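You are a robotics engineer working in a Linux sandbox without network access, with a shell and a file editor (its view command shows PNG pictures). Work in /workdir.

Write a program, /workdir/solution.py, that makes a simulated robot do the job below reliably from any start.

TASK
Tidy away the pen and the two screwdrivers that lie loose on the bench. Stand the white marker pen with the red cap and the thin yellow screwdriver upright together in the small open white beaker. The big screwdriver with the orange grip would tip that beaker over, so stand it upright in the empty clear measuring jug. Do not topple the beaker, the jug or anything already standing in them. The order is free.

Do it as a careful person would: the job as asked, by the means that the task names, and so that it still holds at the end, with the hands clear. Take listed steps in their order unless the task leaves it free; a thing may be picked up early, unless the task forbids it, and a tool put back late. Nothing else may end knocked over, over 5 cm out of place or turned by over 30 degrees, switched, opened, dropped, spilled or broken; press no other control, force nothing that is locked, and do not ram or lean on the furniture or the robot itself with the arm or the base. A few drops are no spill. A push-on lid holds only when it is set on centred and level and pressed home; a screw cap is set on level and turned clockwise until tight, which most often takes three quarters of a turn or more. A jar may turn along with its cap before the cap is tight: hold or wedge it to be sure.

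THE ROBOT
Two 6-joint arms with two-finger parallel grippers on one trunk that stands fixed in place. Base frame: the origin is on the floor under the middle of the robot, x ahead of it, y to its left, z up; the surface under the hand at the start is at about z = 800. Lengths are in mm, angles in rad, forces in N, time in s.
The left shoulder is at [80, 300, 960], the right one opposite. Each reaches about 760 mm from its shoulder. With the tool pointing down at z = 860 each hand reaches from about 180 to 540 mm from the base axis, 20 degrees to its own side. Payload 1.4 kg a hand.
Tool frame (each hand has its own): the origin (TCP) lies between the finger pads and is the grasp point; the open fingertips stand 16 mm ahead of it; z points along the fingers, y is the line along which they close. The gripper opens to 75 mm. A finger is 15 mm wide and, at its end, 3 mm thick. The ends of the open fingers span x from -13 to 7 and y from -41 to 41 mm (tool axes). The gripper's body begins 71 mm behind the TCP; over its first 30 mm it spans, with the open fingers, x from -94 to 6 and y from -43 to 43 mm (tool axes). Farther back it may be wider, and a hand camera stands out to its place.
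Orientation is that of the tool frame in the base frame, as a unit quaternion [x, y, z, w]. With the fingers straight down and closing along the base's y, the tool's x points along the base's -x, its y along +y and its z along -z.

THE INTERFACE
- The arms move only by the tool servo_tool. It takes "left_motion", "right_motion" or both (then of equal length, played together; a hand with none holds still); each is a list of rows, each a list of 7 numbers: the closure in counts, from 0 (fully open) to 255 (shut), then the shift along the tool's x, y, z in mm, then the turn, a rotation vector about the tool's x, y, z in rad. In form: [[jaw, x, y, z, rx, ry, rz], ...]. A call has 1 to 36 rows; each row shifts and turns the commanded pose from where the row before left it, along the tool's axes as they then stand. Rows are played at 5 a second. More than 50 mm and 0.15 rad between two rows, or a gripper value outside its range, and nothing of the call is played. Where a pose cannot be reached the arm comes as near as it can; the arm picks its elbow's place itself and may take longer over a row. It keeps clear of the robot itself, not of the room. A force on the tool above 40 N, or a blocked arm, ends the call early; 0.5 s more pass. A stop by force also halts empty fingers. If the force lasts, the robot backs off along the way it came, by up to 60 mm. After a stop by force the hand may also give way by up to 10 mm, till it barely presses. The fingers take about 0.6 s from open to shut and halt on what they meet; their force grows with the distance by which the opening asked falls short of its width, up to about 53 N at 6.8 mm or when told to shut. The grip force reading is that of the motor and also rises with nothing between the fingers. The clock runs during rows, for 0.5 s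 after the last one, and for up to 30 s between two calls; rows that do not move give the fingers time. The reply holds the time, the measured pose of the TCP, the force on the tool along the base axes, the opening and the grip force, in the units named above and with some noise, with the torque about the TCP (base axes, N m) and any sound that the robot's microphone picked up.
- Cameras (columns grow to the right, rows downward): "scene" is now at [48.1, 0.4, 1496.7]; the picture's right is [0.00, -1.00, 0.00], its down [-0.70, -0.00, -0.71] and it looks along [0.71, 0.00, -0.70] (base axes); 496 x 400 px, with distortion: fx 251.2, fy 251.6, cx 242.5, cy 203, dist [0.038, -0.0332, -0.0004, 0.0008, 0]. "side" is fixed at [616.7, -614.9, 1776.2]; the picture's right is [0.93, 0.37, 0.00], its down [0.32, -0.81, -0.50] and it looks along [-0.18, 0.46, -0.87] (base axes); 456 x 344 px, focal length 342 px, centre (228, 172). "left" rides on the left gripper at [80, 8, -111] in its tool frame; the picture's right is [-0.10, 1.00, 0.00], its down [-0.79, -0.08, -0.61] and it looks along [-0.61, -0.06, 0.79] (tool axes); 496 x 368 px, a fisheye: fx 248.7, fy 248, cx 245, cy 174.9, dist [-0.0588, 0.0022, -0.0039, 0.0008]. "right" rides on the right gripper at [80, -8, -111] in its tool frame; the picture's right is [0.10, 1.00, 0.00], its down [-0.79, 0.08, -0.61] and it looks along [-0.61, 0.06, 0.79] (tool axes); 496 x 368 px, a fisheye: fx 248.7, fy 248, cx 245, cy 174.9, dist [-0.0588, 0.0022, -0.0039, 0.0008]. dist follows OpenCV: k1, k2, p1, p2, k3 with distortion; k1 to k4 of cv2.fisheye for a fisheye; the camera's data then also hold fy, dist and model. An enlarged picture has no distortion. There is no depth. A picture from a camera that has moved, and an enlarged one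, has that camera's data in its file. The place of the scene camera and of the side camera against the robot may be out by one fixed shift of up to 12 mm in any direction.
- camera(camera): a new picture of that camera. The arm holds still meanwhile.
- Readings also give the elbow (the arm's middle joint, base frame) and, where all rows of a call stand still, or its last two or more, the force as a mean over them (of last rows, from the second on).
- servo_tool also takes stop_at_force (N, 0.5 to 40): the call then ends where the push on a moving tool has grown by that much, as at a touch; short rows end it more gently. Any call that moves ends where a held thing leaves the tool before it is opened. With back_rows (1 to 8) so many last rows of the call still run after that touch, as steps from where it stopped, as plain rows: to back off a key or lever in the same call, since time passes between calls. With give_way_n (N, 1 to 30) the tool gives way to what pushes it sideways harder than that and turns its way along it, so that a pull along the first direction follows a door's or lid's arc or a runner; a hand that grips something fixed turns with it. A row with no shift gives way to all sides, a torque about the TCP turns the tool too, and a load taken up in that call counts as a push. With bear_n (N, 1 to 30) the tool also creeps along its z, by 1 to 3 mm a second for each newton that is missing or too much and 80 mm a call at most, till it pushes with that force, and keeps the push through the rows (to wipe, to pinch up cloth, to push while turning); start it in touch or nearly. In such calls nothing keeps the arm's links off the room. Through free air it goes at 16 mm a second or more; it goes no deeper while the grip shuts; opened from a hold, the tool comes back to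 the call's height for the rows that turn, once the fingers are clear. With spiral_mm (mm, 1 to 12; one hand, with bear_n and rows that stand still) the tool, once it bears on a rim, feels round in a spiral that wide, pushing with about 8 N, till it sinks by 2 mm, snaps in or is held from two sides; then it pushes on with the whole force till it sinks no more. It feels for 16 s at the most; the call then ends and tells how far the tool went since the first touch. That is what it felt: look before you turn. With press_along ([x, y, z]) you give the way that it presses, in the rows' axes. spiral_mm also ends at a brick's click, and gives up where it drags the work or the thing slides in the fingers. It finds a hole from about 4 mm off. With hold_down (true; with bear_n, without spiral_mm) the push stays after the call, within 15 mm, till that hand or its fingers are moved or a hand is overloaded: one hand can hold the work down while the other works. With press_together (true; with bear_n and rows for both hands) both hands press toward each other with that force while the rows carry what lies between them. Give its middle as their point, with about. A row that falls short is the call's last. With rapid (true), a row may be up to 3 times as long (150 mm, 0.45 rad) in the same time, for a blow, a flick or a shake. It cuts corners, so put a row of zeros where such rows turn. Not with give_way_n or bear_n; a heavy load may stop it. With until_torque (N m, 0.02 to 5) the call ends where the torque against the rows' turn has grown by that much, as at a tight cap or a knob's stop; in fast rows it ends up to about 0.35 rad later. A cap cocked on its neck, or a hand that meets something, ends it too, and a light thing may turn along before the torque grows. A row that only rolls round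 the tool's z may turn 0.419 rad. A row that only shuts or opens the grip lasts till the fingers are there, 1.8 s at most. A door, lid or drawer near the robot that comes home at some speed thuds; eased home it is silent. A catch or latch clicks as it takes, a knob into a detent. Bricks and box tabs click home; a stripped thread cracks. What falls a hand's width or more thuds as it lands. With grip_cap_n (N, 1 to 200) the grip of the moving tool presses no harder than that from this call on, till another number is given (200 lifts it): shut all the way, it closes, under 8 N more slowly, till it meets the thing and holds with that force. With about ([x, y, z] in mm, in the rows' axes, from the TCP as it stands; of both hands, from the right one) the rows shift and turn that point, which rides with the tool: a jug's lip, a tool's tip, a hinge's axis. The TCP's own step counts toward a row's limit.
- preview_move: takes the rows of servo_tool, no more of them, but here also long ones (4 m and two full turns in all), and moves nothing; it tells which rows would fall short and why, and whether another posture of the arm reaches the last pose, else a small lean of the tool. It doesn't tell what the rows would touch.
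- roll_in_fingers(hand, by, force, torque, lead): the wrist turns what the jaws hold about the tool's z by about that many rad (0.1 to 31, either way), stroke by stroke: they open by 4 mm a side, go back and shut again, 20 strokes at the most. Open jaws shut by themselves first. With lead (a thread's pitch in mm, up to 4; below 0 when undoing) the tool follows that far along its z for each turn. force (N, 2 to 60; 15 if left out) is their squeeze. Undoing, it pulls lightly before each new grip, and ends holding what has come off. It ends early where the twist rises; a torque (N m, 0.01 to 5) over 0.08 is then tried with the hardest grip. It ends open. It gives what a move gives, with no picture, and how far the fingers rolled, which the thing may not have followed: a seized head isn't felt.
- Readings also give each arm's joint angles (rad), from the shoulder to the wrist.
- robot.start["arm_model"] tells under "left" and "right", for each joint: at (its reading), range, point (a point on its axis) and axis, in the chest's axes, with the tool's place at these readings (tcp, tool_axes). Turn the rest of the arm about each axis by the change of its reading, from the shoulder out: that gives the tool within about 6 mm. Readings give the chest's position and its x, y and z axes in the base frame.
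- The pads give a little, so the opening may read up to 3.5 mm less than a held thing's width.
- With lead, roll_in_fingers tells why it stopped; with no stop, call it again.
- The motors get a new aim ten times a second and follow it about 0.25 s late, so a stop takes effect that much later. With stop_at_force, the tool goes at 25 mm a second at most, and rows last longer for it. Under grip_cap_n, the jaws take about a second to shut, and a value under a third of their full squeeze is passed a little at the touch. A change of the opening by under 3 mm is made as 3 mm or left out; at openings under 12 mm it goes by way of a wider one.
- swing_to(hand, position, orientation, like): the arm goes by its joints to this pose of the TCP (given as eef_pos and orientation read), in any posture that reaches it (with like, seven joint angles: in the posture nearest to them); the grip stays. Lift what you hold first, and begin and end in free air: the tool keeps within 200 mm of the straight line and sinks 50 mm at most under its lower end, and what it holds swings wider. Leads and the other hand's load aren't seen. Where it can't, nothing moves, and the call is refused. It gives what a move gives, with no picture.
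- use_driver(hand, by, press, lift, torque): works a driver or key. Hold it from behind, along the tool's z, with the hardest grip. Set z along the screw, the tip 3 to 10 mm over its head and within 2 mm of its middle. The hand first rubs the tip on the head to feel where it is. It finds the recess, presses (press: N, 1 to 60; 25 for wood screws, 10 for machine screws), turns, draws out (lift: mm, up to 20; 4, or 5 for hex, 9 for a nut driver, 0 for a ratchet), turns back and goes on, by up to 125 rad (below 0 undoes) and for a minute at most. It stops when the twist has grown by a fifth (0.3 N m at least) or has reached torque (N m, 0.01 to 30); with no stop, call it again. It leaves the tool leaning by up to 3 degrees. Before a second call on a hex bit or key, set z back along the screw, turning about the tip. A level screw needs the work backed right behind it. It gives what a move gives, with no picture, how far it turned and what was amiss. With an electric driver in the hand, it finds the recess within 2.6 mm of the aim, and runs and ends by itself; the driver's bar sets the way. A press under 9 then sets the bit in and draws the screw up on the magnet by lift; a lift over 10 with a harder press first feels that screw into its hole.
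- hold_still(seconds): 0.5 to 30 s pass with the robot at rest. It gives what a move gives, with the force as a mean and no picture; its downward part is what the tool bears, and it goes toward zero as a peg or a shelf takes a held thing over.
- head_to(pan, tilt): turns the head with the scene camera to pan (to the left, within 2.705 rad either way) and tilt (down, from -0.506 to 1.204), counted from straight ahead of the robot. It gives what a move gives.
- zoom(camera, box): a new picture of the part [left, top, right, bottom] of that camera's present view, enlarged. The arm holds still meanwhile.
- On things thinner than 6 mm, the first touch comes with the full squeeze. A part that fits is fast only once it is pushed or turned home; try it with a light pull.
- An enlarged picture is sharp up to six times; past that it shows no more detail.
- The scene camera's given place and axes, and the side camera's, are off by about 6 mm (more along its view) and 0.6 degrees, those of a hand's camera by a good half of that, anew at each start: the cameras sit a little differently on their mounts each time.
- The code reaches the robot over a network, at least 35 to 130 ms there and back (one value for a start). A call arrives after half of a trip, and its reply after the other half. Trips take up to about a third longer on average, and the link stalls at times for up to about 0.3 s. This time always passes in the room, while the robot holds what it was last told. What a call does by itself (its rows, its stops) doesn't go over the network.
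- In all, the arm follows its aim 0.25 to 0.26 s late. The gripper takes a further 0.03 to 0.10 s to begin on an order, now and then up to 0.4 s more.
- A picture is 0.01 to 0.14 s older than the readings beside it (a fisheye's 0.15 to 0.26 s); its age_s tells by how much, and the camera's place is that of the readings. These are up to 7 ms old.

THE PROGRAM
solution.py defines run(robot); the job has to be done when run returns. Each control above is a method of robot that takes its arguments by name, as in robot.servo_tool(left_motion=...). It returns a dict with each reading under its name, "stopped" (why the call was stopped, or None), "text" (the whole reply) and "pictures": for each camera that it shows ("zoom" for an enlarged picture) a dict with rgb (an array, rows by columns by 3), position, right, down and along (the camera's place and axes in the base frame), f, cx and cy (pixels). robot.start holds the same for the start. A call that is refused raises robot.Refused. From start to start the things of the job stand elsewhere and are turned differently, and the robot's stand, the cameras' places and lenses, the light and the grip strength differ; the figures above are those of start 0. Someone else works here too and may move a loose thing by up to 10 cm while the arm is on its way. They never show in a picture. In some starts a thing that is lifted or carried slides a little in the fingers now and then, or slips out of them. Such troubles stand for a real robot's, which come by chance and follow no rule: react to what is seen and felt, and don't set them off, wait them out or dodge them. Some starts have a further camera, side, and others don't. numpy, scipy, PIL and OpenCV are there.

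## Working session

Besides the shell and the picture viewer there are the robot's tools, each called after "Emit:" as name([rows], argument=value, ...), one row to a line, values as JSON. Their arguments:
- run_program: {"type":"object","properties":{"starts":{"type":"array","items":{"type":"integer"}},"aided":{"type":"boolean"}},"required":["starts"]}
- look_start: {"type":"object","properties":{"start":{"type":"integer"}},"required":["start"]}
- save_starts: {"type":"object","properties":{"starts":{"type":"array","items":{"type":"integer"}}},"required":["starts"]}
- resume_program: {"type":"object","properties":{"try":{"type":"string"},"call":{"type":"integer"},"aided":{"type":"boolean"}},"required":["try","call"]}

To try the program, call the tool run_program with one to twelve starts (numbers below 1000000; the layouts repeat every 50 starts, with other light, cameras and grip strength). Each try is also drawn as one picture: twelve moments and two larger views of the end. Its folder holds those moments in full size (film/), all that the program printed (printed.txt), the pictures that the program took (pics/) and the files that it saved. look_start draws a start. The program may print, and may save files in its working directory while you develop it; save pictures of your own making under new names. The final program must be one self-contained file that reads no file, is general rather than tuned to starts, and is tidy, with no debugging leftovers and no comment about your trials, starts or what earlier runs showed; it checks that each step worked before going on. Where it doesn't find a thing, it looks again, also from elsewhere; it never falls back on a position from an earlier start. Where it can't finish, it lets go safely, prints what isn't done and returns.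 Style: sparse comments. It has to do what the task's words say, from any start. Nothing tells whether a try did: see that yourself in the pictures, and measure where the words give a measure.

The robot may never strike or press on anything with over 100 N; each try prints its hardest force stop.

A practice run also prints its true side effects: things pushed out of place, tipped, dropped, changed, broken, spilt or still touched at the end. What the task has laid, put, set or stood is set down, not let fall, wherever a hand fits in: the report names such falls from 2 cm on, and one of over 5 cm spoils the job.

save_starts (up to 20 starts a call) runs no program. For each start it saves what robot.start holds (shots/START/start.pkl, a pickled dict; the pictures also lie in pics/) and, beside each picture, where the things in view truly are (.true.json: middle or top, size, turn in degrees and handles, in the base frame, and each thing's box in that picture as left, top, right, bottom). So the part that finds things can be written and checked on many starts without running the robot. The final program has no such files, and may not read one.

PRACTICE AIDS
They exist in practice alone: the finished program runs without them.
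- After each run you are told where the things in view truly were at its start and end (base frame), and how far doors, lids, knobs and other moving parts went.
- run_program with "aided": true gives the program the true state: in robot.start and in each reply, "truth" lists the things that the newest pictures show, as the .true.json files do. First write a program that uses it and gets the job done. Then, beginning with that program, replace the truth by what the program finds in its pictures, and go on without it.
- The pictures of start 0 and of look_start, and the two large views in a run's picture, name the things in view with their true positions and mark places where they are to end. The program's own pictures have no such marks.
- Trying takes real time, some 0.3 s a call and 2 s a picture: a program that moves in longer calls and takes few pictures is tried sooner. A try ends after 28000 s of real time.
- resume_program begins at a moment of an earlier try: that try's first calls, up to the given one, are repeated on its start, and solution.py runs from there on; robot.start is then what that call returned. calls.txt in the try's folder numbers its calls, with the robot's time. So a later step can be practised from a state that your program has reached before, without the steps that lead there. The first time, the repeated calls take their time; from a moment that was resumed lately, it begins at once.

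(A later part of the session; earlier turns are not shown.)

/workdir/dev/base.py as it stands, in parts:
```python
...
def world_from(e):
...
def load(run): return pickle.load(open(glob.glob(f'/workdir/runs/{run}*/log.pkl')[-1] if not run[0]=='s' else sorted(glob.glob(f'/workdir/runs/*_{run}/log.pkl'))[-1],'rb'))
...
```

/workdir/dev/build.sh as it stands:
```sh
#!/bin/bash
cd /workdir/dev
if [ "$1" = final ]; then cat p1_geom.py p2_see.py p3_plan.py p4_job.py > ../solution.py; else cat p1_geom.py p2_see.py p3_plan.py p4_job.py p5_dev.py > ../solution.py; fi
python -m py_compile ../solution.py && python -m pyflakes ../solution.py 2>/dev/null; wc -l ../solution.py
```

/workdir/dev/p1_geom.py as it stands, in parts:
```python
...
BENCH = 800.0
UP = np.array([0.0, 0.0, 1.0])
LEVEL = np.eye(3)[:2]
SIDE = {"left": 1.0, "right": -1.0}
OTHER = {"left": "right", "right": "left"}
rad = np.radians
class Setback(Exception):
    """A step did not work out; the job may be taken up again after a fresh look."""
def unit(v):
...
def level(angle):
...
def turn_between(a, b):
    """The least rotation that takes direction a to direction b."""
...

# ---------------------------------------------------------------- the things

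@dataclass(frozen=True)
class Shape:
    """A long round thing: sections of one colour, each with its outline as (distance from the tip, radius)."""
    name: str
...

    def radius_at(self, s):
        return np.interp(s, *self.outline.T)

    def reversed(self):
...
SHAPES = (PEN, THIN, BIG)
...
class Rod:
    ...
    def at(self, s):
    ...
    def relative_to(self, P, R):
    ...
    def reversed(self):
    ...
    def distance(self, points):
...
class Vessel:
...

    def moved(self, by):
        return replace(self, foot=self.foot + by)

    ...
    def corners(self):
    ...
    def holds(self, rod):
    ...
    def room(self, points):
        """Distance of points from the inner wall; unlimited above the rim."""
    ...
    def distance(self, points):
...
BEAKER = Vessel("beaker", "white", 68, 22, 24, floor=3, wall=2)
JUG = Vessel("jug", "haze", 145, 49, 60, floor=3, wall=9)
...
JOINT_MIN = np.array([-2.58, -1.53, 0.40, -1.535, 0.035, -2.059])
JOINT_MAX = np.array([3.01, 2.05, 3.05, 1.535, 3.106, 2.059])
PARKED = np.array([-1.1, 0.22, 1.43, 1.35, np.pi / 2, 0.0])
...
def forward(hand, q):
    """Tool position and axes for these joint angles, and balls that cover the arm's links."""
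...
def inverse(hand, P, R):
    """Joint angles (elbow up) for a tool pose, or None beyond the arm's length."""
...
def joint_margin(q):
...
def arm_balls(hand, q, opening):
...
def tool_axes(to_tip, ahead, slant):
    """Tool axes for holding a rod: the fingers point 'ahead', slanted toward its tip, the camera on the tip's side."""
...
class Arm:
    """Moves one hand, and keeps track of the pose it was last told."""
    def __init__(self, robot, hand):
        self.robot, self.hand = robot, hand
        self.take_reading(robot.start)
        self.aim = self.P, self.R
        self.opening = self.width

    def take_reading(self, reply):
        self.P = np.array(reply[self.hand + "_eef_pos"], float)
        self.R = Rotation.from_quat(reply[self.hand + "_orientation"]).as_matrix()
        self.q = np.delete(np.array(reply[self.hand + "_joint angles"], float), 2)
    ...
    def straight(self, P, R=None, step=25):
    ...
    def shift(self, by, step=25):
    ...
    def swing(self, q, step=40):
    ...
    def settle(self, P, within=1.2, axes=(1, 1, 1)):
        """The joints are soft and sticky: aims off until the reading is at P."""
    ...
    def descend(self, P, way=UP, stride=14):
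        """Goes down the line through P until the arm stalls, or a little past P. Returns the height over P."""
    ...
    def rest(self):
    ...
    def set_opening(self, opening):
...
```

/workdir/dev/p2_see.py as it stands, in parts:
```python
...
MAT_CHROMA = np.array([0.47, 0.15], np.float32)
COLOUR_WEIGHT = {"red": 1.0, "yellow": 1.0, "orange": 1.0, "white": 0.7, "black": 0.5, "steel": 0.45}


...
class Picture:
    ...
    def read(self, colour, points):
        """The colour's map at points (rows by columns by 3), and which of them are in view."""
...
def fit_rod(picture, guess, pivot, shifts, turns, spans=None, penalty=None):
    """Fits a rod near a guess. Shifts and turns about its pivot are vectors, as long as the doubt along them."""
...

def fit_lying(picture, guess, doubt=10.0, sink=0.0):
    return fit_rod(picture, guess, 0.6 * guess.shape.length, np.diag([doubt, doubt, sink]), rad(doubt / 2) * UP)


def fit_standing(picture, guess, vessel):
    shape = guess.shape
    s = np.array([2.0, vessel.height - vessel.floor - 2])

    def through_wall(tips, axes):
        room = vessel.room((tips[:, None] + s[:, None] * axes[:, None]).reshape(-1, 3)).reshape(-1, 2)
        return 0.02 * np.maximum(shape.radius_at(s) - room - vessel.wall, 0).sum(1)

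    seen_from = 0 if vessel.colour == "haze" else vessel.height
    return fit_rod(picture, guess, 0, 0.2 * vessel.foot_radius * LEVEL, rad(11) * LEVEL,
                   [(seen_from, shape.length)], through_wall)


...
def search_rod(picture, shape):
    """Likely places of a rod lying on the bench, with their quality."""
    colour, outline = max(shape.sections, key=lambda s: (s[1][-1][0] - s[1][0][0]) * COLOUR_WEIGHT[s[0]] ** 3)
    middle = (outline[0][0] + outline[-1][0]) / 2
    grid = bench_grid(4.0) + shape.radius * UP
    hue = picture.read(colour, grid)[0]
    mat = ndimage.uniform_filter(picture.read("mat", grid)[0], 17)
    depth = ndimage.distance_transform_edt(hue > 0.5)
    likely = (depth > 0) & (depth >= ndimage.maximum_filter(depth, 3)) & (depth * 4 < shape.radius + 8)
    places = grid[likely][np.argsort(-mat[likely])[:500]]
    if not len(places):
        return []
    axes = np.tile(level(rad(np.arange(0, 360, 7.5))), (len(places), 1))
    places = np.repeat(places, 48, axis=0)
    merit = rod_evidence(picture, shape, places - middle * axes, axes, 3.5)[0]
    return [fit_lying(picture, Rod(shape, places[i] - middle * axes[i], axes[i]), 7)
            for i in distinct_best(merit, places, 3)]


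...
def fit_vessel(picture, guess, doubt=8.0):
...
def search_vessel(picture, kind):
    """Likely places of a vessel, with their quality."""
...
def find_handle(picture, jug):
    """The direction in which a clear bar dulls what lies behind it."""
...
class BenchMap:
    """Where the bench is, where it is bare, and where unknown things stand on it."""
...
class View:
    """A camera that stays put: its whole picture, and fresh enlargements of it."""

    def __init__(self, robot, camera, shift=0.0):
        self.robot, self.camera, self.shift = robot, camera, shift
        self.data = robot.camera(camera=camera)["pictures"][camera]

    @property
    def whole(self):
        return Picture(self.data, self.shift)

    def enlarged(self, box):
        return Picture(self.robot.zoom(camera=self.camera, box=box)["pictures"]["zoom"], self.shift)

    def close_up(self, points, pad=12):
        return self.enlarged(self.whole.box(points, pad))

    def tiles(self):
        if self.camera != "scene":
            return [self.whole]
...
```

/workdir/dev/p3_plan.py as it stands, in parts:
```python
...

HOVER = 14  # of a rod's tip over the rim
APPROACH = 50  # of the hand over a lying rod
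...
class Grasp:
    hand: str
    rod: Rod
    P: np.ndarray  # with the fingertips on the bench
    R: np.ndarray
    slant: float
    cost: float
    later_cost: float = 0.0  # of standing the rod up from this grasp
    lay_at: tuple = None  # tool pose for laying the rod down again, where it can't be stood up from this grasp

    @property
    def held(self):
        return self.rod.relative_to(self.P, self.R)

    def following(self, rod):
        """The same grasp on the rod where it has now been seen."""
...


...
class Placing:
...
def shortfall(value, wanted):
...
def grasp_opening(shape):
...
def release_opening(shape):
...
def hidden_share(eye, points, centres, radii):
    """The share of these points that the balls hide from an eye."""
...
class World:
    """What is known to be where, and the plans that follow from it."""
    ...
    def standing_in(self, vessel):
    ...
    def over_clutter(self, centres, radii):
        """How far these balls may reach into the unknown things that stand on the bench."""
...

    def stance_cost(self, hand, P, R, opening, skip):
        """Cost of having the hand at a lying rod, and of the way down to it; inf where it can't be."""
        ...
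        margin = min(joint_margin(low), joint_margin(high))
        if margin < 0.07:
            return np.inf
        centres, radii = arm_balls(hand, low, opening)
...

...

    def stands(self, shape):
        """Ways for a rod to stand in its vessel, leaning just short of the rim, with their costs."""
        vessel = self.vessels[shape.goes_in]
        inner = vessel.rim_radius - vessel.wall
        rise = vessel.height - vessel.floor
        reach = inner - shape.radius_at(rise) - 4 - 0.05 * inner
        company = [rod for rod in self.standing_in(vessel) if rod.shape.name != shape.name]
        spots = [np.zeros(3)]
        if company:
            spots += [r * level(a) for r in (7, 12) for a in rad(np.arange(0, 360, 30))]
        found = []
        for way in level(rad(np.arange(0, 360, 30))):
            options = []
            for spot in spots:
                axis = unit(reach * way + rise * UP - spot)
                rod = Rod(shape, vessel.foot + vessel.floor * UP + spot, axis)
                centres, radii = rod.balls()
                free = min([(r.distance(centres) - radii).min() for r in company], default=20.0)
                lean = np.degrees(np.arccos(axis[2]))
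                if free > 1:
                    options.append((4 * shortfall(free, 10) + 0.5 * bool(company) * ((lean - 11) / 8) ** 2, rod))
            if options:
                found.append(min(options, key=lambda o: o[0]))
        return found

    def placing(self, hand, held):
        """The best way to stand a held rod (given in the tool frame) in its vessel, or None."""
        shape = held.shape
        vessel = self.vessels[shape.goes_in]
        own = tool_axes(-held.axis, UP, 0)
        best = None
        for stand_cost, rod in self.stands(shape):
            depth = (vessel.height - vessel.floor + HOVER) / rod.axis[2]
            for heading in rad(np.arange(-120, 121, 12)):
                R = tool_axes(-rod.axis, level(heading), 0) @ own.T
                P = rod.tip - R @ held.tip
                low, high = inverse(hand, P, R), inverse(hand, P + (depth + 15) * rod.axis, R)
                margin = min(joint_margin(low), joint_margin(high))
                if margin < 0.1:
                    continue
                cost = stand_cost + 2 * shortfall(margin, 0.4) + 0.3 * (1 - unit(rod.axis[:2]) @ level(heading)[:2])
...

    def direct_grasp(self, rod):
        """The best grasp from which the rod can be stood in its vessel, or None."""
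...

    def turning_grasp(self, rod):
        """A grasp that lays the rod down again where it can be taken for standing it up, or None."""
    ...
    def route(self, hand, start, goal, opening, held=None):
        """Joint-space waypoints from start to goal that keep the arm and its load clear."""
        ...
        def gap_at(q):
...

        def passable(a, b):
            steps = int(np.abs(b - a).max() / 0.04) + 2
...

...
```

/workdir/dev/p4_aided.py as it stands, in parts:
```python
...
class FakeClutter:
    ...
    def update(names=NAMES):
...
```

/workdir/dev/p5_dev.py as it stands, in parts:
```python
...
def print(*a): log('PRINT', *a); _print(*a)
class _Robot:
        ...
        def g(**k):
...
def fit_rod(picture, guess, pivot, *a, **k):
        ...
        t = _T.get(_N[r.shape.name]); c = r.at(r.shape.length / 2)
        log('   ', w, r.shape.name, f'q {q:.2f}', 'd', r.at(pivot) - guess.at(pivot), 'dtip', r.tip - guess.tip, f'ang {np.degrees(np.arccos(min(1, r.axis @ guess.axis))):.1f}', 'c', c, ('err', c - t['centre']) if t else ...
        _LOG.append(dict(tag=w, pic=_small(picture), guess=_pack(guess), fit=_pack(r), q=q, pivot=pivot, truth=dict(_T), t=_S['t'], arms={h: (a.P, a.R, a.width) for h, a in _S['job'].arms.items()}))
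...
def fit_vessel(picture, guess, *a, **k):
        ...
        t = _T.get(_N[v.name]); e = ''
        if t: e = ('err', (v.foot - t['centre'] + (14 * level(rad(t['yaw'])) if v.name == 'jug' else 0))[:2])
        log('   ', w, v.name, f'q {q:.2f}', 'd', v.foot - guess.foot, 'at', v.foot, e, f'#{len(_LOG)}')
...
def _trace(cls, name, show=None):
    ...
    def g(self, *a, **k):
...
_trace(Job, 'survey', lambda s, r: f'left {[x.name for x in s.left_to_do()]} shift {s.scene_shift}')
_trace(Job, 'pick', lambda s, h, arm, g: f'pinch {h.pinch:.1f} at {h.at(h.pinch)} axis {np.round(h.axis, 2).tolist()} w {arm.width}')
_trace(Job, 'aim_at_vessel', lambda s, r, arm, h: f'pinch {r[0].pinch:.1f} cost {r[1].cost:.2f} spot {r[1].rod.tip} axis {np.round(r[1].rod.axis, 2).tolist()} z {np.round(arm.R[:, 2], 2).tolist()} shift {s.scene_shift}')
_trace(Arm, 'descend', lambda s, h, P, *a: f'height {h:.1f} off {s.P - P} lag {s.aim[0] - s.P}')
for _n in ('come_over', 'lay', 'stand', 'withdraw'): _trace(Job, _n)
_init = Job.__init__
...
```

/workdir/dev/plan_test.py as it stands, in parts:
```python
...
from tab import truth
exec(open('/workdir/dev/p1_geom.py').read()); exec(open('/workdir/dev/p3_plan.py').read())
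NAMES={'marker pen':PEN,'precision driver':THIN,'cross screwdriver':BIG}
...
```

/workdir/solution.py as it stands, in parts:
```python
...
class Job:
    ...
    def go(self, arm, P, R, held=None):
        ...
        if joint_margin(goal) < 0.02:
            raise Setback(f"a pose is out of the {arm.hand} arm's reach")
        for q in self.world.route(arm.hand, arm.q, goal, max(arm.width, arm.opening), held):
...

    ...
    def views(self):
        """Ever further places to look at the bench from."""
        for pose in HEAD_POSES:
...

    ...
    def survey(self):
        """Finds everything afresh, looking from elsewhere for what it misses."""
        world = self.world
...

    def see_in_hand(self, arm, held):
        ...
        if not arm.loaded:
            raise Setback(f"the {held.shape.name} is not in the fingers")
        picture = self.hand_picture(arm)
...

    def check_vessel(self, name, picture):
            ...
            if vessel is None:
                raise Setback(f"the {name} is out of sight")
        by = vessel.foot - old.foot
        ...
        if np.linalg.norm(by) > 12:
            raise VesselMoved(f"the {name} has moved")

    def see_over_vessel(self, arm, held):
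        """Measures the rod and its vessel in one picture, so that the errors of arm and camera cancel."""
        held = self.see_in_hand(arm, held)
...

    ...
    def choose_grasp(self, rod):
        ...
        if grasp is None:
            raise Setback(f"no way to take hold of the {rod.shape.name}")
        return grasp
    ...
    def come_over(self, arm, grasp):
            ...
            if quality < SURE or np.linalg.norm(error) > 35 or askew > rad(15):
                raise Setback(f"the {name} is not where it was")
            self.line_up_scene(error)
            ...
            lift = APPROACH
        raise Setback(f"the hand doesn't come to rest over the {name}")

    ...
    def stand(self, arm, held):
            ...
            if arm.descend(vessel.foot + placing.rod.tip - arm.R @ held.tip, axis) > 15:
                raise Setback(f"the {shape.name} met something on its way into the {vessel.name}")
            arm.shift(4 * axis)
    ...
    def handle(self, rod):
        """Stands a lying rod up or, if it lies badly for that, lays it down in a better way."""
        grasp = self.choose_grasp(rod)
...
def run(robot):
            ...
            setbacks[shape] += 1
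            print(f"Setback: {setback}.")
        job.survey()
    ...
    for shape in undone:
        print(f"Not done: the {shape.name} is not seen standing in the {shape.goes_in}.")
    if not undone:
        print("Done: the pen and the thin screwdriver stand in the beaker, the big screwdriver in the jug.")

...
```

```bash
cd /workdir/dev; python - <<'EOF'
s=open('p1_geom.py').read()
s=s.replace('''    def radius_at(self, s):
        return np.interp(s, *self.outline.T)
''','''    @property
    def patch(self):
        """The colour that is easiest to find, and where its middle lies."""
        colour, outline = max(self.sections, key=lambda s: (s[1][-1][0] - s[1][0][0]) * COLOUR_WEIGHT[s[0]] ** 3)
        return colour, (outline[0][0] + outline[-1][0]) / 2

    def radius_at(self, s):
        return np.interp(s, *self.outline.T)
''')
s=s.replace('''# ---------------------------------------------------------------- the things
''','''# ---------------------------------------------------------------- the things

COLOUR_WEIGHT = {"red": 1.0, "yellow": 1.0, "orange": 1.0, "white": 0.7, "black": 0.5, "steel": 0.45}

''')
s=s.replace('''        self.opening = self.width

''','''        self.opening = self.width
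        self.held = None  # the rod in the fingers, in the tool frame
        self.droop = 4.0  # how much lower than it reads the hand is when it stands a rod up

''')
s=s.replace('''    @property
    def loaded(self):
        return self.opening == 0 and self.width > 4''','''    def let_go(self, opening):
        self.set_opening(opening)
        self.held = None

    @property
    def loaded(self):
        return self.held is not None and self.width > 4

    @property
    def parked(self):
        return np.abs(self.q - PARKED).max() < 0.15''')
open('p1_geom.py','w').write(s)

s=open('p2_see.py').read()
s=s.replace('''COLOUR_WEIGHT = {"red": 1.0, "yellow": 1.0, "orange": 1.0, "white": 0.7, "black": 0.5, "steel": 0.45}
''','')
s=s.replace('''def fit_lying(picture, guess, doubt=10.0, sink=0.0):
    return fit_rod(picture, guess, 0.6 * guess.shape.length, np.diag([doubt, doubt, sink]), rad(doubt / 2) * UP)
''','''def fit_lying(picture, guess, doubt):
    return fit_rod(picture, guess, 0.6 * guess.shape.length, doubt * LEVEL, rad(doubt / 2) * UP)


def best_fit(fits):
    return max(fits, key=lambda fit: fit[1], default=(None, 0.0))


def fit_either_way(picture, guess, doubt):
    flipped = Rod(guess.shape, guess.at(2 * guess.shape.patch[1]), -guess.axis)
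    return best_fit(fit_lying(picture, rod, doubt) for rod in (guess, flipped))
''')
s=s.replace('''    colour, outline = max(shape.sections, key=lambda s: (s[1][-1][0] - s[1][0][0]) * COLOUR_WEIGHT[s[0]] ** 3)
    middle = (outline[0][0] + outline[-1][0]) / 2
''','''    colour, middle = shape.patch
''')
s=s.replace("return [fit_lying(picture, Rod(shape, places[i]","return [fit_either_way(picture, Rod(shape, places[i]")
open('p2_see.py','w').write(s)

s=open('p3_plan.py').read()
s=s.replace("HOVER = 14","HOVER = 18")
s=s.replace('''    R: np.ndarray
    depth: float  # how far it goes along its axis from above the rim
    cost: float

    def pose(self, vessel, held, raised=0.0):
        R = turn_between(self.R @ held.axis, self.rod.axis) @ self.R
        return vessel.foot + self.rod.at(raised) - R @ held.tip, R
''','''    way: np.ndarray  # the line along which it comes down, per mm of height
    R: np.ndarray
    cost: float

    def pose(self, vessel, held, height):
        """Tool pose with the rod's tip so high over the vessel's floor."""
        R = turn_between(self.R @ held.axis, self.rod.axis) @ self.R
        return vessel.foot + self.rod.tip + height * self.way - R @ held.tip, R
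''')
a=s.index("    def stands(self, shape):"); b=s.index("    def direct_grasp")
s=s[:a]+'''    def stands(self, shape):
        """Ways for a rod to stand in its vessel, leaning a little, each with its cost and its way in."""
        vessel = self.vessels[shape.goes_in]
        inner = vessel.rim_radius - vessel.wall
        reach = 0.55 * (inner - shape.radius_at(vessel.depth))
        company = [rod for rod in self.standing_in(vessel) if rod.shape.name != shape.name]

        def apart(points):
            return np.min([np.full(len(points), 20.0)] + [rod.distance(points) for rod in company], axis=0)

        spots = np.zeros((1, 3))
        if company:
            spots = np.vstack([spots] + [r * level(rad(np.arange(0, 360, 30))) for r in (4, 8, 12)])
        mouth = vessel.rim + spots
        entry = mouth[np.argmax(np.minimum(vessel.room(mouth), apart(mouth)))]
        found = []
        for toward in level(rad(np.arange(0, 360, 30))):
            options = []
            for tip in vessel.foot + vessel.floor * UP + spots:
                rod, way = Rod(shape, tip, unit(vessel.rim + reach * toward - tip)), (entry - tip) / vessel.depth
                centres, radii = rod.balls()
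                free = min((apart(centres + h * way) - radii).min() for h in (0, 20, 40, 60))
                lean = np.degrees(np.arccos(rod.axis[2]))
                if free > 1:
                    options.append((5 * shortfall(free, 10) + 0.5 * bool(company) * ((lean - 9) / 8) ** 2, rod, way))
            if options:
                found.append(min(options, key=lambda option: option[0]))
        return found

    def placing(self, hand, held):
        """The best way to stand a held rod (given in the tool frame) in its vessel, or None."""
        shape = held.shape
        vessel = self.vessels[shape.goes_in]
        own = tool_axes(-held.axis, UP, 0)
        best = None
        for stand_cost, rod, way in self.stands(shape):
            hover = (vessel.depth + HOVER) * way
            for heading in rad(np.arange(-120, 121, 12)):
                R = tool_axes(-rod.axis, level(heading), 0) @ own.T
                P = rod.tip - R @ held.tip
                low, high = inverse(hand, P, R), inverse(hand, P + hover + 12 * UP, R)
                margin = min(joint_margin(low), joint_margin(high))
                if margin < 0.1:
                    continue
                cost = stand_cost + 2 * shortfall(margin, 0.4) + 0.3 * (1 - unit(rod.axis[:2]) @ level(heading)[:2])
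                if best and cost > best.cost:
                    continue
                centres, radii = arm_balls(hand, low, release_opening(shape))
                gap = min(self.gap(hand, centres + by, radii, (shape.name,)) for by in (0, hover / 2, -25 * R[:, 2]))
                floor = (centres[:, 2] - radii).min() - BENCH
                if gap < 2 or floor < 8:
                    continue
                watched = np.vstack([rod.at(np.linspace(0, shape.grip - 30, 8)) + hover, vessel.corners()[8:]])
                cost += (5 * shortfall(gap, 18) + 2 * shortfall(floor, 35) + self.over_clutter(centres, radii) / 15
                         + 6 * hidden_share(self.eye, watched, centres + hover, radii))
                if not best or cost < best.cost:
                    best = Placing(rod.moved(-vessel.foot), way, R, cost)
        return best

'''+s[b:]
a=s.index("        def passable(a, b):")
s=s[:a]+'''        ends = [(q, gap_at(q)) for q in (start, goal)]

        def lack(stops, bearable):
            """By how much the way misses the gap that is wanted, which grows from either end."""
            worst = 0.0
            for a, b in zip(stops, stops[1:]):
                for q in np.linspace(a, b, int(np.abs(b - a).max() / 0.04) + 2):
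                    wanted = min(22, *(gap - 3 + 50 * np.abs(q - end).max() for end, gap in ends))
                    gap = gap_at(q)
                    worst = max(worst, wanted - gap, np.inf if gap < min(wanted - 2, 4) else 0)
                    if worst >= bearable:
                        return worst
            return worst

        def detours():
            yield []
            for by in (0.12, 0.25, 0.4, 0.6, 0.85):
                a, b = (q + by * np.array([0, -0.6, -0.4, 0.3, 0, 0]) for q in (start, goal))
                yield from ([(a + b) / 2], [a], [b], [a, b], [a, np.r_[a[0], b[1:]], b], [a, np.r_[b[0], a[1:]], b])
            rng = np.random.default_rng(0)
            for spread in np.linspace(0.1, 0.5, 120):
                yield [q + spread * (rng.normal(size=6) * 0.6 - (0, 0.5, 0.3, 0, 0, 0)) for q in (start, goal)]

        best, least = None, np.inf
        for via in detours():
            stops = [start, *(np.clip(q, JOINT_MIN + 0.08, JOINT_MAX - 0.08) for q in via), goal]
            if (worst := lack(stops, least)) < least:
                best, least = stops[1:], worst
                if least < 3:
                    break
        if best is None:
            raise Setback(f"no clear way for the {hand} arm")
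        return best
'''
open('p3_plan.py','w').write(s)
s=open('p1_geom.py').read()
s=s.replace('''    def moved(self, by):
        return replace(self, foot''','''    @property
    def depth(self):
        return self.height - self.floor

    def moved(self, by):
        return replace(self, foot''')
open('p1_geom.py','w').write(s)
s=open('p2_see.py').read()
s=s.replace("vessel.height - vessel.floor - 2","vessel.depth - 2")
open('p2_see.py','w').write(s)
EOF
cat > p4_job.py <<'EOF'


# ---------------------------------------------------------------- the job

HEAD_POSES = ((0.0, 1.0), (0.5, 0.9), (-0.5, 0.9), (0.0, 0.75))
LOOKOUT_HEADINGS = (-0.5, 0.3)
LOOKOUT_JOINTS = (0.3, 1.1, 1.5, np.pi / 2, 0.0)
SURE, LIKELY = 0.48, 0.35  # qualities of a fit


class Miss(Setback):
    """Worth another go with the rod still in hand."""


class Job:
    def __init__(self, robot):
        self.robot = robot
        self.arms = {hand: Arm(robot, hand) for hand in SIDE}
        self.world = World(self.arms)
        self.scene = None
        self.head = None
        self.scene_shift = np.zeros(3)  # brings what the scene camera sees in line with one arm's readings
        self.lined_up_with = None
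        self.meant_to_stand = {}  # rods by name, counted from their vessel's foot
        self.laid_anew = set()

    # moving

    def go(self, arm, P, R):
        goal = inverse(arm.hand, P, R)
        if joint_margin(goal) < 0.02:
            raise Setback(f"a pose is out of the {arm.hand} arm's reach")
        held = arm.held if arm.loaded else None
        for q in self.world.route(arm.hand, arm.q, goal, max(arm.width, arm.opening), held):
            arm.swing(q, 30 if held else 40)

    def unfold(self):
        for arm in self.arms.values():
            arm.shift(90 * UP)
            arm.swing(np.r_[arm.q[0], PARKED[1:]])
            arm.swing(PARKED)

    def park(self, arm):
        for _ in range(4):
            if arm.parked:
                return
            try:
                self.go(arm, *forward(arm.hand, PARKED)[:2])
            except Setback:
                with suppress(Setback):
                    arm.shift(50 * UP)

    # looking

    def look_from_head(self, pose):
        if pose != self.head:
            self.robot.head_to(pan=pose[0], tilt=pose[1])
            self.head, self.scene = pose, View(self.robot, "scene", self.scene_shift)
            self.world.eye = self.scene.whole.eye
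        return self.scene

    def look_from_hand(self, arm):
        arm.rest()
        return View(self.robot, arm.hand)

    def views(self):
        """Ever further places to look at the bench from."""
        for pose in HEAD_POSES:
            yield self.look_from_head(pose)
        for arm in self.arms.values():
            for heading in LOOKOUT_HEADINGS:
                with suppress(Setback):
                    self.go(arm, *forward(arm.hand, np.r_[heading, LOOKOUT_JOINTS])[:2])
                    yield self.look_from_hand(arm)
            self.park(arm)

    def line_up_scene(self, arm, by):
        by = by * (1, 1, 0)
        self.scene_shift += by
        self.world.shift(by)
        self.lined_up_with = arm

    @staticmethod
    def find_vessel(view, pictures, kind):
        found = sorted((f for p in pictures for f in search_vessel(p, kind)), key=lambda f: -f[1])
        for guess, quality in found[:3]:
            if quality > LIKELY:
                picture = view.close_up(guess.corners(), 0.4 * kind.rim_radius)
                vessel, quality = fit_vessel(picture, guess)
                if quality > SURE:
                    return replace(vessel, handle=find_handle(picture, vessel)) if kind.name == "jug" else vessel
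        return None

    @staticmethod
    def find_lying(view, pictures, shape):
        found = sorted((f for p in pictures for f in search_rod(p, shape)), key=lambda f: -f[1])
        for guess, quality in found[:3]:
            if quality > LIKELY:
                rod, quality = fit_either_way(view.close_up(guess.balls()[0], 20), guess, 6)
                if quality > SURE:
                    return rod
        return None

    def find_standing(self, view, shape):
        vessel = self.world.vessels.get(shape.goes_in)
        if vessel is None or shape.name not in self.meant_to_stand:
            return None
        picture = view.close_up(np.vstack([vessel.corners(), vessel.corners()[:8] + shape.length * UP]))
        rod, quality = fit_standing(picture, self.meant_to_stand[shape.name].moved(vessel.foot), vessel)
        return rod if quality > LIKELY and vessel.holds(rod) else None

    def survey(self):
        """Finds everything afresh, looking from elsewhere for what it misses."""
        world = self.world
        missing = {thing.name: thing for thing in (BEAKER, JUG, *SHAPES)}
        first_pictures = None
        for view in self.views():
            pictures = view.tiles()
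            first_pictures = first_pictures or pictures
            for name, kind in list(missing.items()):
                if isinstance(kind, Vessel):
                    known, thing = world.vessels, self.find_vessel(view, pictures, kind)
                else:
                    known, thing = world.rods, self.find_standing(view, kind) or self.find_lying(view, pictures, kind)
                if thing:
                    known[name] = thing
                    del missing[name]
            if not missing:
                break
        for arm in self.arms.values():
            self.park(arm)
        self.look_from_head(HEAD_POSES[0])
        for name in missing:
            world.rods.pop(name, None)
            world.vessels.pop(name, None)
        world.bench = BenchMap(first_pictures, [*world.rods.values(), *world.vessels.values()])

    def see_in_hand(self, arm):
        """Where the hand's camera sees the rod in the fingers, in the tool frame; None if it can't tell."""
        held, picture = arm.held, self.look_from_hand(arm).whole
        if not arm.loaded:
            raise Setback(f"the {held.shape.name} is not in the fingers")
        guess = held.moved(arm.P, arm.R)
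        rod, quality = fit_rod(picture, guess, held.pinch, [9 * guess.axis, 1.5 * arm.R[:, 1], 1.0 * arm.R[:, 2]],
                               rad(4) * arm.R.T[1:], [(0, held.pinch - 4), (held.pinch + 4, held.shape.length)])
        return rod.relative_to(arm.P, arm.R) if quality > LIKELY else None

    def check_vessel(self, name, picture):
        """Brings a vessel's place up to date, and raises Miss if it is no longer where it was."""
        world, old = self.world, self.world.vessels[name]
        vessel, quality = fit_vessel(picture, old, 6)
        if quality < LIKELY:
            wide = self.scene.close_up(old.corners() + 100 * unit((old.corners() - old.foot) * (1, 1, 0)))
            vessel = self.find_vessel(self.scene, [wide], old)
            if vessel is None:
                raise Setback(f"the {name} is out of sight")
        by = vessel.foot - old.foot
        world.rods.update({rod.shape.name: rod.moved(by) for rod in world.standing_in(old)})
        world.vessels[name] = vessel
        if np.linalg.norm(by) > 12:
            raise Miss(f"the {name} has moved")

    def see_over_vessel(self, arm):
        """Measures the rod and its vessel in one picture, so that the errors of arm and camera cancel."""
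        shape = arm.held.shape
        if in_hand := self.see_in_hand(arm):
            arm.held = arm.held.moved((arm.held.pinch - in_hand.pinch - arm.droop) * arm.held.axis)
        s, guess = arm.held.pinch - arm.droop, arm.held.moved(arm.P, arm.R)
        picture = self.scene.close_up(np.vstack([guess.balls()[0], self.world.vessels[shape.goes_in].corners()]))
        self.check_vessel(shape.goes_in, picture)
        rod, quality = fit_rod(picture, guess, s, 9 * LEVEL, rad(5) * LEVEL, [(0, s - 14), (s + 10, shape.length)])
        if quality > LIKELY:
            self.line_up_scene(arm, guess.at(s) - rod.at(s))
            arm.held = rod.moved(guess.at(s) - rod.at(s)).relative_to(arm.P, arm.R)
        return quality > LIKELY

    # taking hold

    def choose_grasp(self, rod):
        grasp = self.world.direct_grasp(rod)
        if grasp is None or (grasp.cost > 2 and rod.shape.name not in self.laid_anew):
            other = self.world.turning_grasp(rod)
            if other and (grasp is None or other.later_cost + 1 < grasp.cost):
                grasp = other
        if grasp is None:
            raise Setback(f"no way to take hold of the {rod.shape.name}")
        return grasp

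    def safe_lift(self, grasp):
        """How high to come in over a rod: higher near other things while this arm's error is still unknown."""
        lift = APPROACH
        while self.lined_up_with is not self.arms[grasp.hand] and lift < 150:
            q, higher = (inverse(grasp.hand, grasp.P + h * UP, grasp.R) for h in (lift, lift + 25))
            balls = arm_balls(grasp.hand, q, grasp_opening(grasp.rod.shape))
            if self.world.gap(grasp.hand, *balls, (grasp.rod.shape.name,)) > 25 or joint_margin(higher) < 0.05:
                break
            lift += 25
        return lift

    def come_over(self, rod):
        """Brings an open hand over the rod, correcting the grasp by that hand's own camera."""
        world, name, opening = self.world, rod.shape.name, grasp_opening(rod.shape)
        grasp = self.choose_grasp(rod)
        for _ in range(7):
            arm, lift, s = self.arms[grasp.hand], self.safe_lift(grasp), grasp.held.pinch
            self.park(self.arms[OTHER[grasp.hand]])
            arm.opening = opening
            self.go(arm, grasp.P + lift * UP, grasp.R)
            arm.settle(grasp.P + lift * UP, 2.5)
            picture = self.look_from_hand(arm).whole
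            seen, quality = fit_lying(picture, grasp.rod, 13)
            elsewhere, its_quality = best_fit(search_rod(picture, grasp.rod.shape))
            if its_quality > quality + 0.1:
                seen, quality = elsewhere, its_quality
            if quality < SURE:
                raise Setback(f"the {name} is not where it was")
            error, askew = seen.at(s) - grasp.rod.at(s), np.arccos(min(seen.axis @ grasp.rod.axis, 1))
            moved = np.linalg.norm(error) > 35 or askew > rad(15)
            if not moved:
                self.line_up_scene(arm, error)
            world.rods[name] = seen.reversed() if seen.shape.turned else seen
            grasp = grasp.following(seen)
            if moved or world.stance_cost(arm.hand, grasp.P, grasp.R, opening, (name,), 0.03) > grasp.cost + 2:
                grasp = self.choose_grasp(world.rods[name])
            elif lift == APPROACH and np.linalg.norm(error) < 6 and askew < rad(4):
                arm.straight(arm.aim[0] + error, grasp.R)
                return grasp
        raise Setback(f"the hand doesn't come to rest over the {name}")

    def pick(self, arm, grasp):
        shape, s = grasp.rod.shape, grasp.held.pinch
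        if arm.descend(grasp.P) > 14:
            raise Setback(f"the fingers met something beside the {shape.name}")
        rod, quality = fit_lying(self.look_from_hand(arm).whole, grasp.rod.moved((arm.P - grasp.P) * UP), 7)
        lying = rod.relative_to(arm.P, arm.R)
        if quality < SURE or abs(lying.pinch - s) > 10 or abs(lying.at(s)[1]) > 10:
            raise Setback(f"the {shape.name} is not between the fingers")
        arm.set_opening(0)
        if abs(arm.width - 2 * shape.radius_at(s)) > 6:
            arm.let_go(grasp_opening(shape))
            raise Setback(f"the fingers missed the {shape.name}")
        axis = unit(lying.axis * (1, 0, 1))
        arm.held = Rod(shape, lying.at(lying.pinch) * (1, 0, 1) - lying.pinch * axis, axis)
        arm.straight(arm.P + 45 * UP, step=15)
        arm.held = self.see_in_hand(arm) or arm.held

    # setting down

    def lay(self, arm, P, R):
        self.go(arm, P + 45 * UP, R)
        arm.held = self.see_in_hand(arm) or arm.held
        axis = R @ arm.held.axis
        arm.straight(arm.aim[0], turn_between(axis, unit(axis * (1, 1, 0))) @ R)
        arm.descend(P)
        self.world.rods[arm.held.shape.name] = arm.held.moved(arm.P, arm.R)
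        arm.shift(4 * UP)
        arm.let_go(grasp_opening(arm.held.shape))

    def aim_at_vessel(self, arm):
        """Brings the rod's tip to rest just over the vessel's opening."""
        world, shape = self.world, arm.held.shape
        vessels, name = world.vessels, shape.goes_in
        hover = vessels[name].depth + HOVER
        placing = None
        for back in (35, 0):
            placing = world.placing(arm.hand, arm.held) or placing
            if placing is None:
                raise Setback(f"no way to stand the {shape.name} up from this grasp")
            self.meant_to_stand[shape.name] = placing.rod
            P, R = placing.pose(vessels[name], arm.held, hover + 12)
            stand_off = P - back * unit(R[:, 2] * (1, 1, 0))
            self.go(arm, stand_off if joint_margin(inverse(arm.hand, stand_off, R)) > 0.05 else P, R)
            if back:
                self.see_over_vessel(arm)
        for _ in range(5):
            P, R = placing.pose(vessels[name], arm.held, hover)
            if min(joint_margin(inverse(arm.hand, P - h * placing.way, R)) for h in (0, hover)) < 0.04:
                break
            arm.straight(arm.aim[0] + P - arm.P, R @ arm.R.T @ arm.aim[1], 15)
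            arm.settle(P, 1.5)
            seen = self.see_over_vessel(arm)
            rod = arm.held.moved(arm.P - vessels[name].foot, arm.R)
            miss = rod.tip - placing.rod.tip - (rod.tip - placing.rod.tip)[2] * placing.way
            if (seen and np.linalg.norm(miss) < 0.14 * vessels[name].rim_radius
                    and rod.axis @ placing.rod.axis > np.cos(rad(3.5))):
                return placing
        raise Miss(f"the {shape.name} doesn't come to rest over the {name}")

    def lower_in(self, arm, placing):
        """Lowers the rod till its tip is felt to stand on the vessel's floor."""
        shape, above = arm.held.shape, arm.P
        vessel = self.world.vessels[shape.goes_in]
        try:
            height = arm.descend(vessel.foot + placing.rod.tip - arm.R @ arm.held.tip, placing.way, 14)
            for surprise in (height, height - vessel.depth):
                if abs(surprise) < 15:
                    arm.droop = float(np.clip(arm.droop + surprise, -6, 16))
            if height > 15:
                raise Miss(f"the {shape.name} met something on its way into the {vessel.name}")
            arm.shift(4 * placing.way)
            self.check_vessel(vessel.name, self.scene.close_up(vessel.corners(), 20))
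        except Setback:
            if arm.loaded:
                arm.straight(above + 15 * placing.way, step=12)
            raise

    def stand(self, arm):
        shape = arm.held.shape
        for goes_left in (2, 1, 0):
            try:
                placing = self.aim_at_vessel(arm)
                self.lower_in(arm, placing)
                break
            except Miss:
                if not goes_left:
                    raise
        self.world.rods[shape.name] = placing.rod.moved(self.world.vessels[shape.goes_in].foot)
        arm.let_go(release_opening(shape))

    def put_back(self, arm, grasp):
        for _ in range(4):
            if arm.loaded:
                with suppress(Setback):
                    return self.lay(arm, grasp.P, grasp.R)
                with suppress(Setback):
                    arm.shift(30 * UP)

    def withdraw(self, arm):
        with suppress(Setback):
            if arm.opening == 0:
                arm.let_go(arm.width + 10)
            arm.shift(-45 * arm.R[:, 2], 10)
        self.park(arm)

    def handle(self, rod):
        """Stands a lying rod up or, if it lies badly for that, lays it down in a better way."""
        try:
            grasp = self.come_over(rod)
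            arm = self.arms[grasp.hand]
            try:
                self.pick(arm, grasp)
                if grasp.lay_at:
                    self.laid_anew.add(rod.shape.name)
                    self.lay(arm, *grasp.lay_at)
                else:
                    self.stand(arm)
            finally:
                self.put_back(arm, grasp)
        finally:
            for arm in self.arms.values():
                if not arm.parked:
                    self.withdraw(arm)

    def left_to_do(self):
        standing = [rod.shape.name for vessel in self.world.vessels.values()
                    for rod in self.world.standing_in(vessel) if rod.shape.goes_in == vessel.name]
        return [shape for shape in SHAPES if shape.name not in standing]


def run(robot):
    job = Job(robot)
    job.unfold()
    job.survey()
    setbacks = dict.fromkeys(SHAPES, 0)
    for _ in range(18):
        ready = [shape for shape in job.left_to_do()
                 if shape.name in job.world.rods and shape.goes_in in job.world.vessels and setbacks[shape] < 5]
        if not ready:
            break
        shape = min(ready, key=lambda s: setbacks[s] // 2)
        try:
            job.handle(job.world.rods[shape.name])
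        except Setback as setback:
            setbacks[shape] += 1
            print(f"Setback: {setback}.")
        job.survey()
    undone = job.left_to_do()
    for shape in undone:
        print(f"Not done: the {shape.name} is not seen standing in the {shape.goes_in}.")
    if not undone:
        print("Done: the pen and the thin screwdriver stand in the beaker, the big screwdriver in the jug.")
EOF
python - <<'EOF'
s=open('/workdir/dev/p3_plan.py').read()
s=s.replace("def stance_cost(self, hand, P, R, opening, skip):","def stance_cost(self, hand, P, R, opening, skip, least_margin=0.07):").replace("        if margin < 0.07:\n","        if margin < least_margin:\n")
open('/workdir/dev/p3_plan.py','w').write(s)
s=open('/workdir/dev/p5_dev.py').read()
a=s.index("_trace(Job, 'pick'"); b=s.index("_trace(Arm, 'descend'")
s=s[:a]+'''_trace(Job, 'pick', lambda s, _, arm, g: f'pinch {arm.held.pinch:.1f} at {arm.held.at(arm.held.pinch)} axis {np.round(arm.held.axis, 2).tolist()} w {arm.width}')
_trace(Job, 'aim_at_vessel', lambda s, p, arm: f'pinch {arm.held.pinch:.1f} droop {arm.droop:.1f} cost {p.cost:.2f} spot {p.rod.tip} axis {np.round(p.rod.axis, 2).tolist()} way {np.round(p.way, 2).tolist()} z {np.round(arm.R[:, 2], 2).tolist()} shift {s.scene_shift}')
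'''+s[b:]
s=s.replace("('come_over', 'lay', 'stand', 'withdraw')","('come_over', 'lay', 'lower_in', 'stand')")
s=s.replace("('err', c - t['centre']) if t else ''","f\"err {c - t['centre']}\" if t else ''")
s=s.replace("if t: e = ('err', (v.foot - t['centre'] + (14 * level(rad(t['yaw'])) if v.name == 'jug' else 0))[:2])","if t: e = 'err ' + str((v.foot - t['centre'] + (14 * level(rad(t['yaw'])) if v.name == 'jug' else 0))[:2])")
open('/workdir/dev/p5_dev.py','w').write(s)
EOF
./build.sh; cat > t5.py <<'EOF'
exec(open('/workdir/dev/base.py').read())
for run in ('008_start13','008_start2'):
  L=load(run)
  for e in [e for e in L if e['tag']=='map'][:4]:
    w=world_from(e)
    for n,r in w.rods.items():
        if r.axis[2]>.5: continue
        t0=time.time(); g=w.direct_grasp(r)
        if not g: print(n,'none'); continue
        goal=inverse(g.hand,g.P+50*UP,g.R); t1=time.time(); rt=w.route(g.hand,PARKED,goal,60); p=w.placing(g.hand,g.held)
        print(n,round(g.cost,2),round(g.later_cost,2),len(rt),round(t1-t0,1),round(time.time()-t1,1),p.rod.tip,p.rod.axis*65,p.way*65)
EOF
python t5.py
```

```text
1424 ../solution.py
marker pen 0.0 0.04 1 0.5 0.1 [0. 0. 3.] [ 6.4 -3.7 64.6] [ 0.  0. 65.]
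thin screwdriver 0.0 0.0 1 0.3 0.1 [0. 0. 3.] [ 4.5 -7.8 64.4] [ 0.  0. 65.]
big screwdriver 0.3 2.19 2 0.4 0.7 [0. 0. 3.] [ 7.7  4.4 64.4] [ 0.  0. 65.]
thin screwdriver 0.0 1.07 1 0.7 0.2 [-10.4   6.    3. ] [ 5.8  1.9 64.7] [ 6.4  0.9 65. ]
big screwdriver 0.22 2.21 3 0.4 1.4 [0. 0. 3.] [ 7.7  4.4 64.4] [ 0.  0. 65.]
big screwdriver 0.31 2.19 1 0.4 0.1 [0. 0. 3.] [ 7.7  4.4 64.4] [ 0.  0. 65.]
big screwdriver 0.31 2.19 1 0.4 0.1 [0. 0. 3.] [ 7.7  4.4 64.4] [ 0.  0. 65.]
marker pen 0.56 0.49 1 0.2 0.2 [0. 0. 3.] [ 3.7 -6.4 64.6] [ 0.  0. 65.]
thin screwdriver none
big screwdriver 1.26 2.56 1 0.5 0.2 [0. 0. 3.] [ 4.4  7.7 64.4] [ 0.  0. 65.]
marker pen 0.6 0.49 1 0.2 0.2 [0. 0. 3.] [ 3.7 -6.4 64.6] [ 0.  0. 65.]
thin screwdriver none
big screwdriver 1.25 2.56 1 0.4 0.2 [0. 0. 3.] [ 4.4  7.7 64.4] [ 0.  0. 65.]
marker pen 0.77 0.46 1 0.2 0.2 [0. 0. 3.] [ 3.7 -6.4 64.6] [ 0.  0. 65.]
thin screwdriver none
big screwdriver 1.65 2.51 1 0.4 0.2 [0. 0. 3.] [ 4.4  7.7 64.4] [ 0.  0. 65.]
marker pen 0.59 0.47 1 0.2 0.2 [0. 0. 3.] [ 3.7 -6.4 64.6] [ 0.  0. 65.]
thin screwdriver 0.0 0.03 1 0.3 0.1 [0. 0. 3.] [ 4.5 -7.8 64.4] [ 0.  0. 65.]
big screwdriver 1.14 2.56 1 0.5 0.2 [0. 0. 3.] [ 4.4  7.7 64.4] [ 0.  0. 65.]
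```

```bash
cd /workdir/dev; sed -i 's/np.full(len(points), 20.0)/np.full(len(points), np.inf)/' p3_plan.py; ./build.sh; cat > rep.sh <<'EOF'
#!/bin/bash
# brief report of dev logs: rep.sh 009
for d in /workdir/runs/$1*; do echo "== $d"; grep -E "SETBACK|CRASH|Error|STOP|choose_grasp|aim_at|descend|PRINT|^  File" $d/out.txt | cut -c1-${2:-170}; done
EOF
chmod +x rep.sh
```

```text
1424 ../solution.py
```

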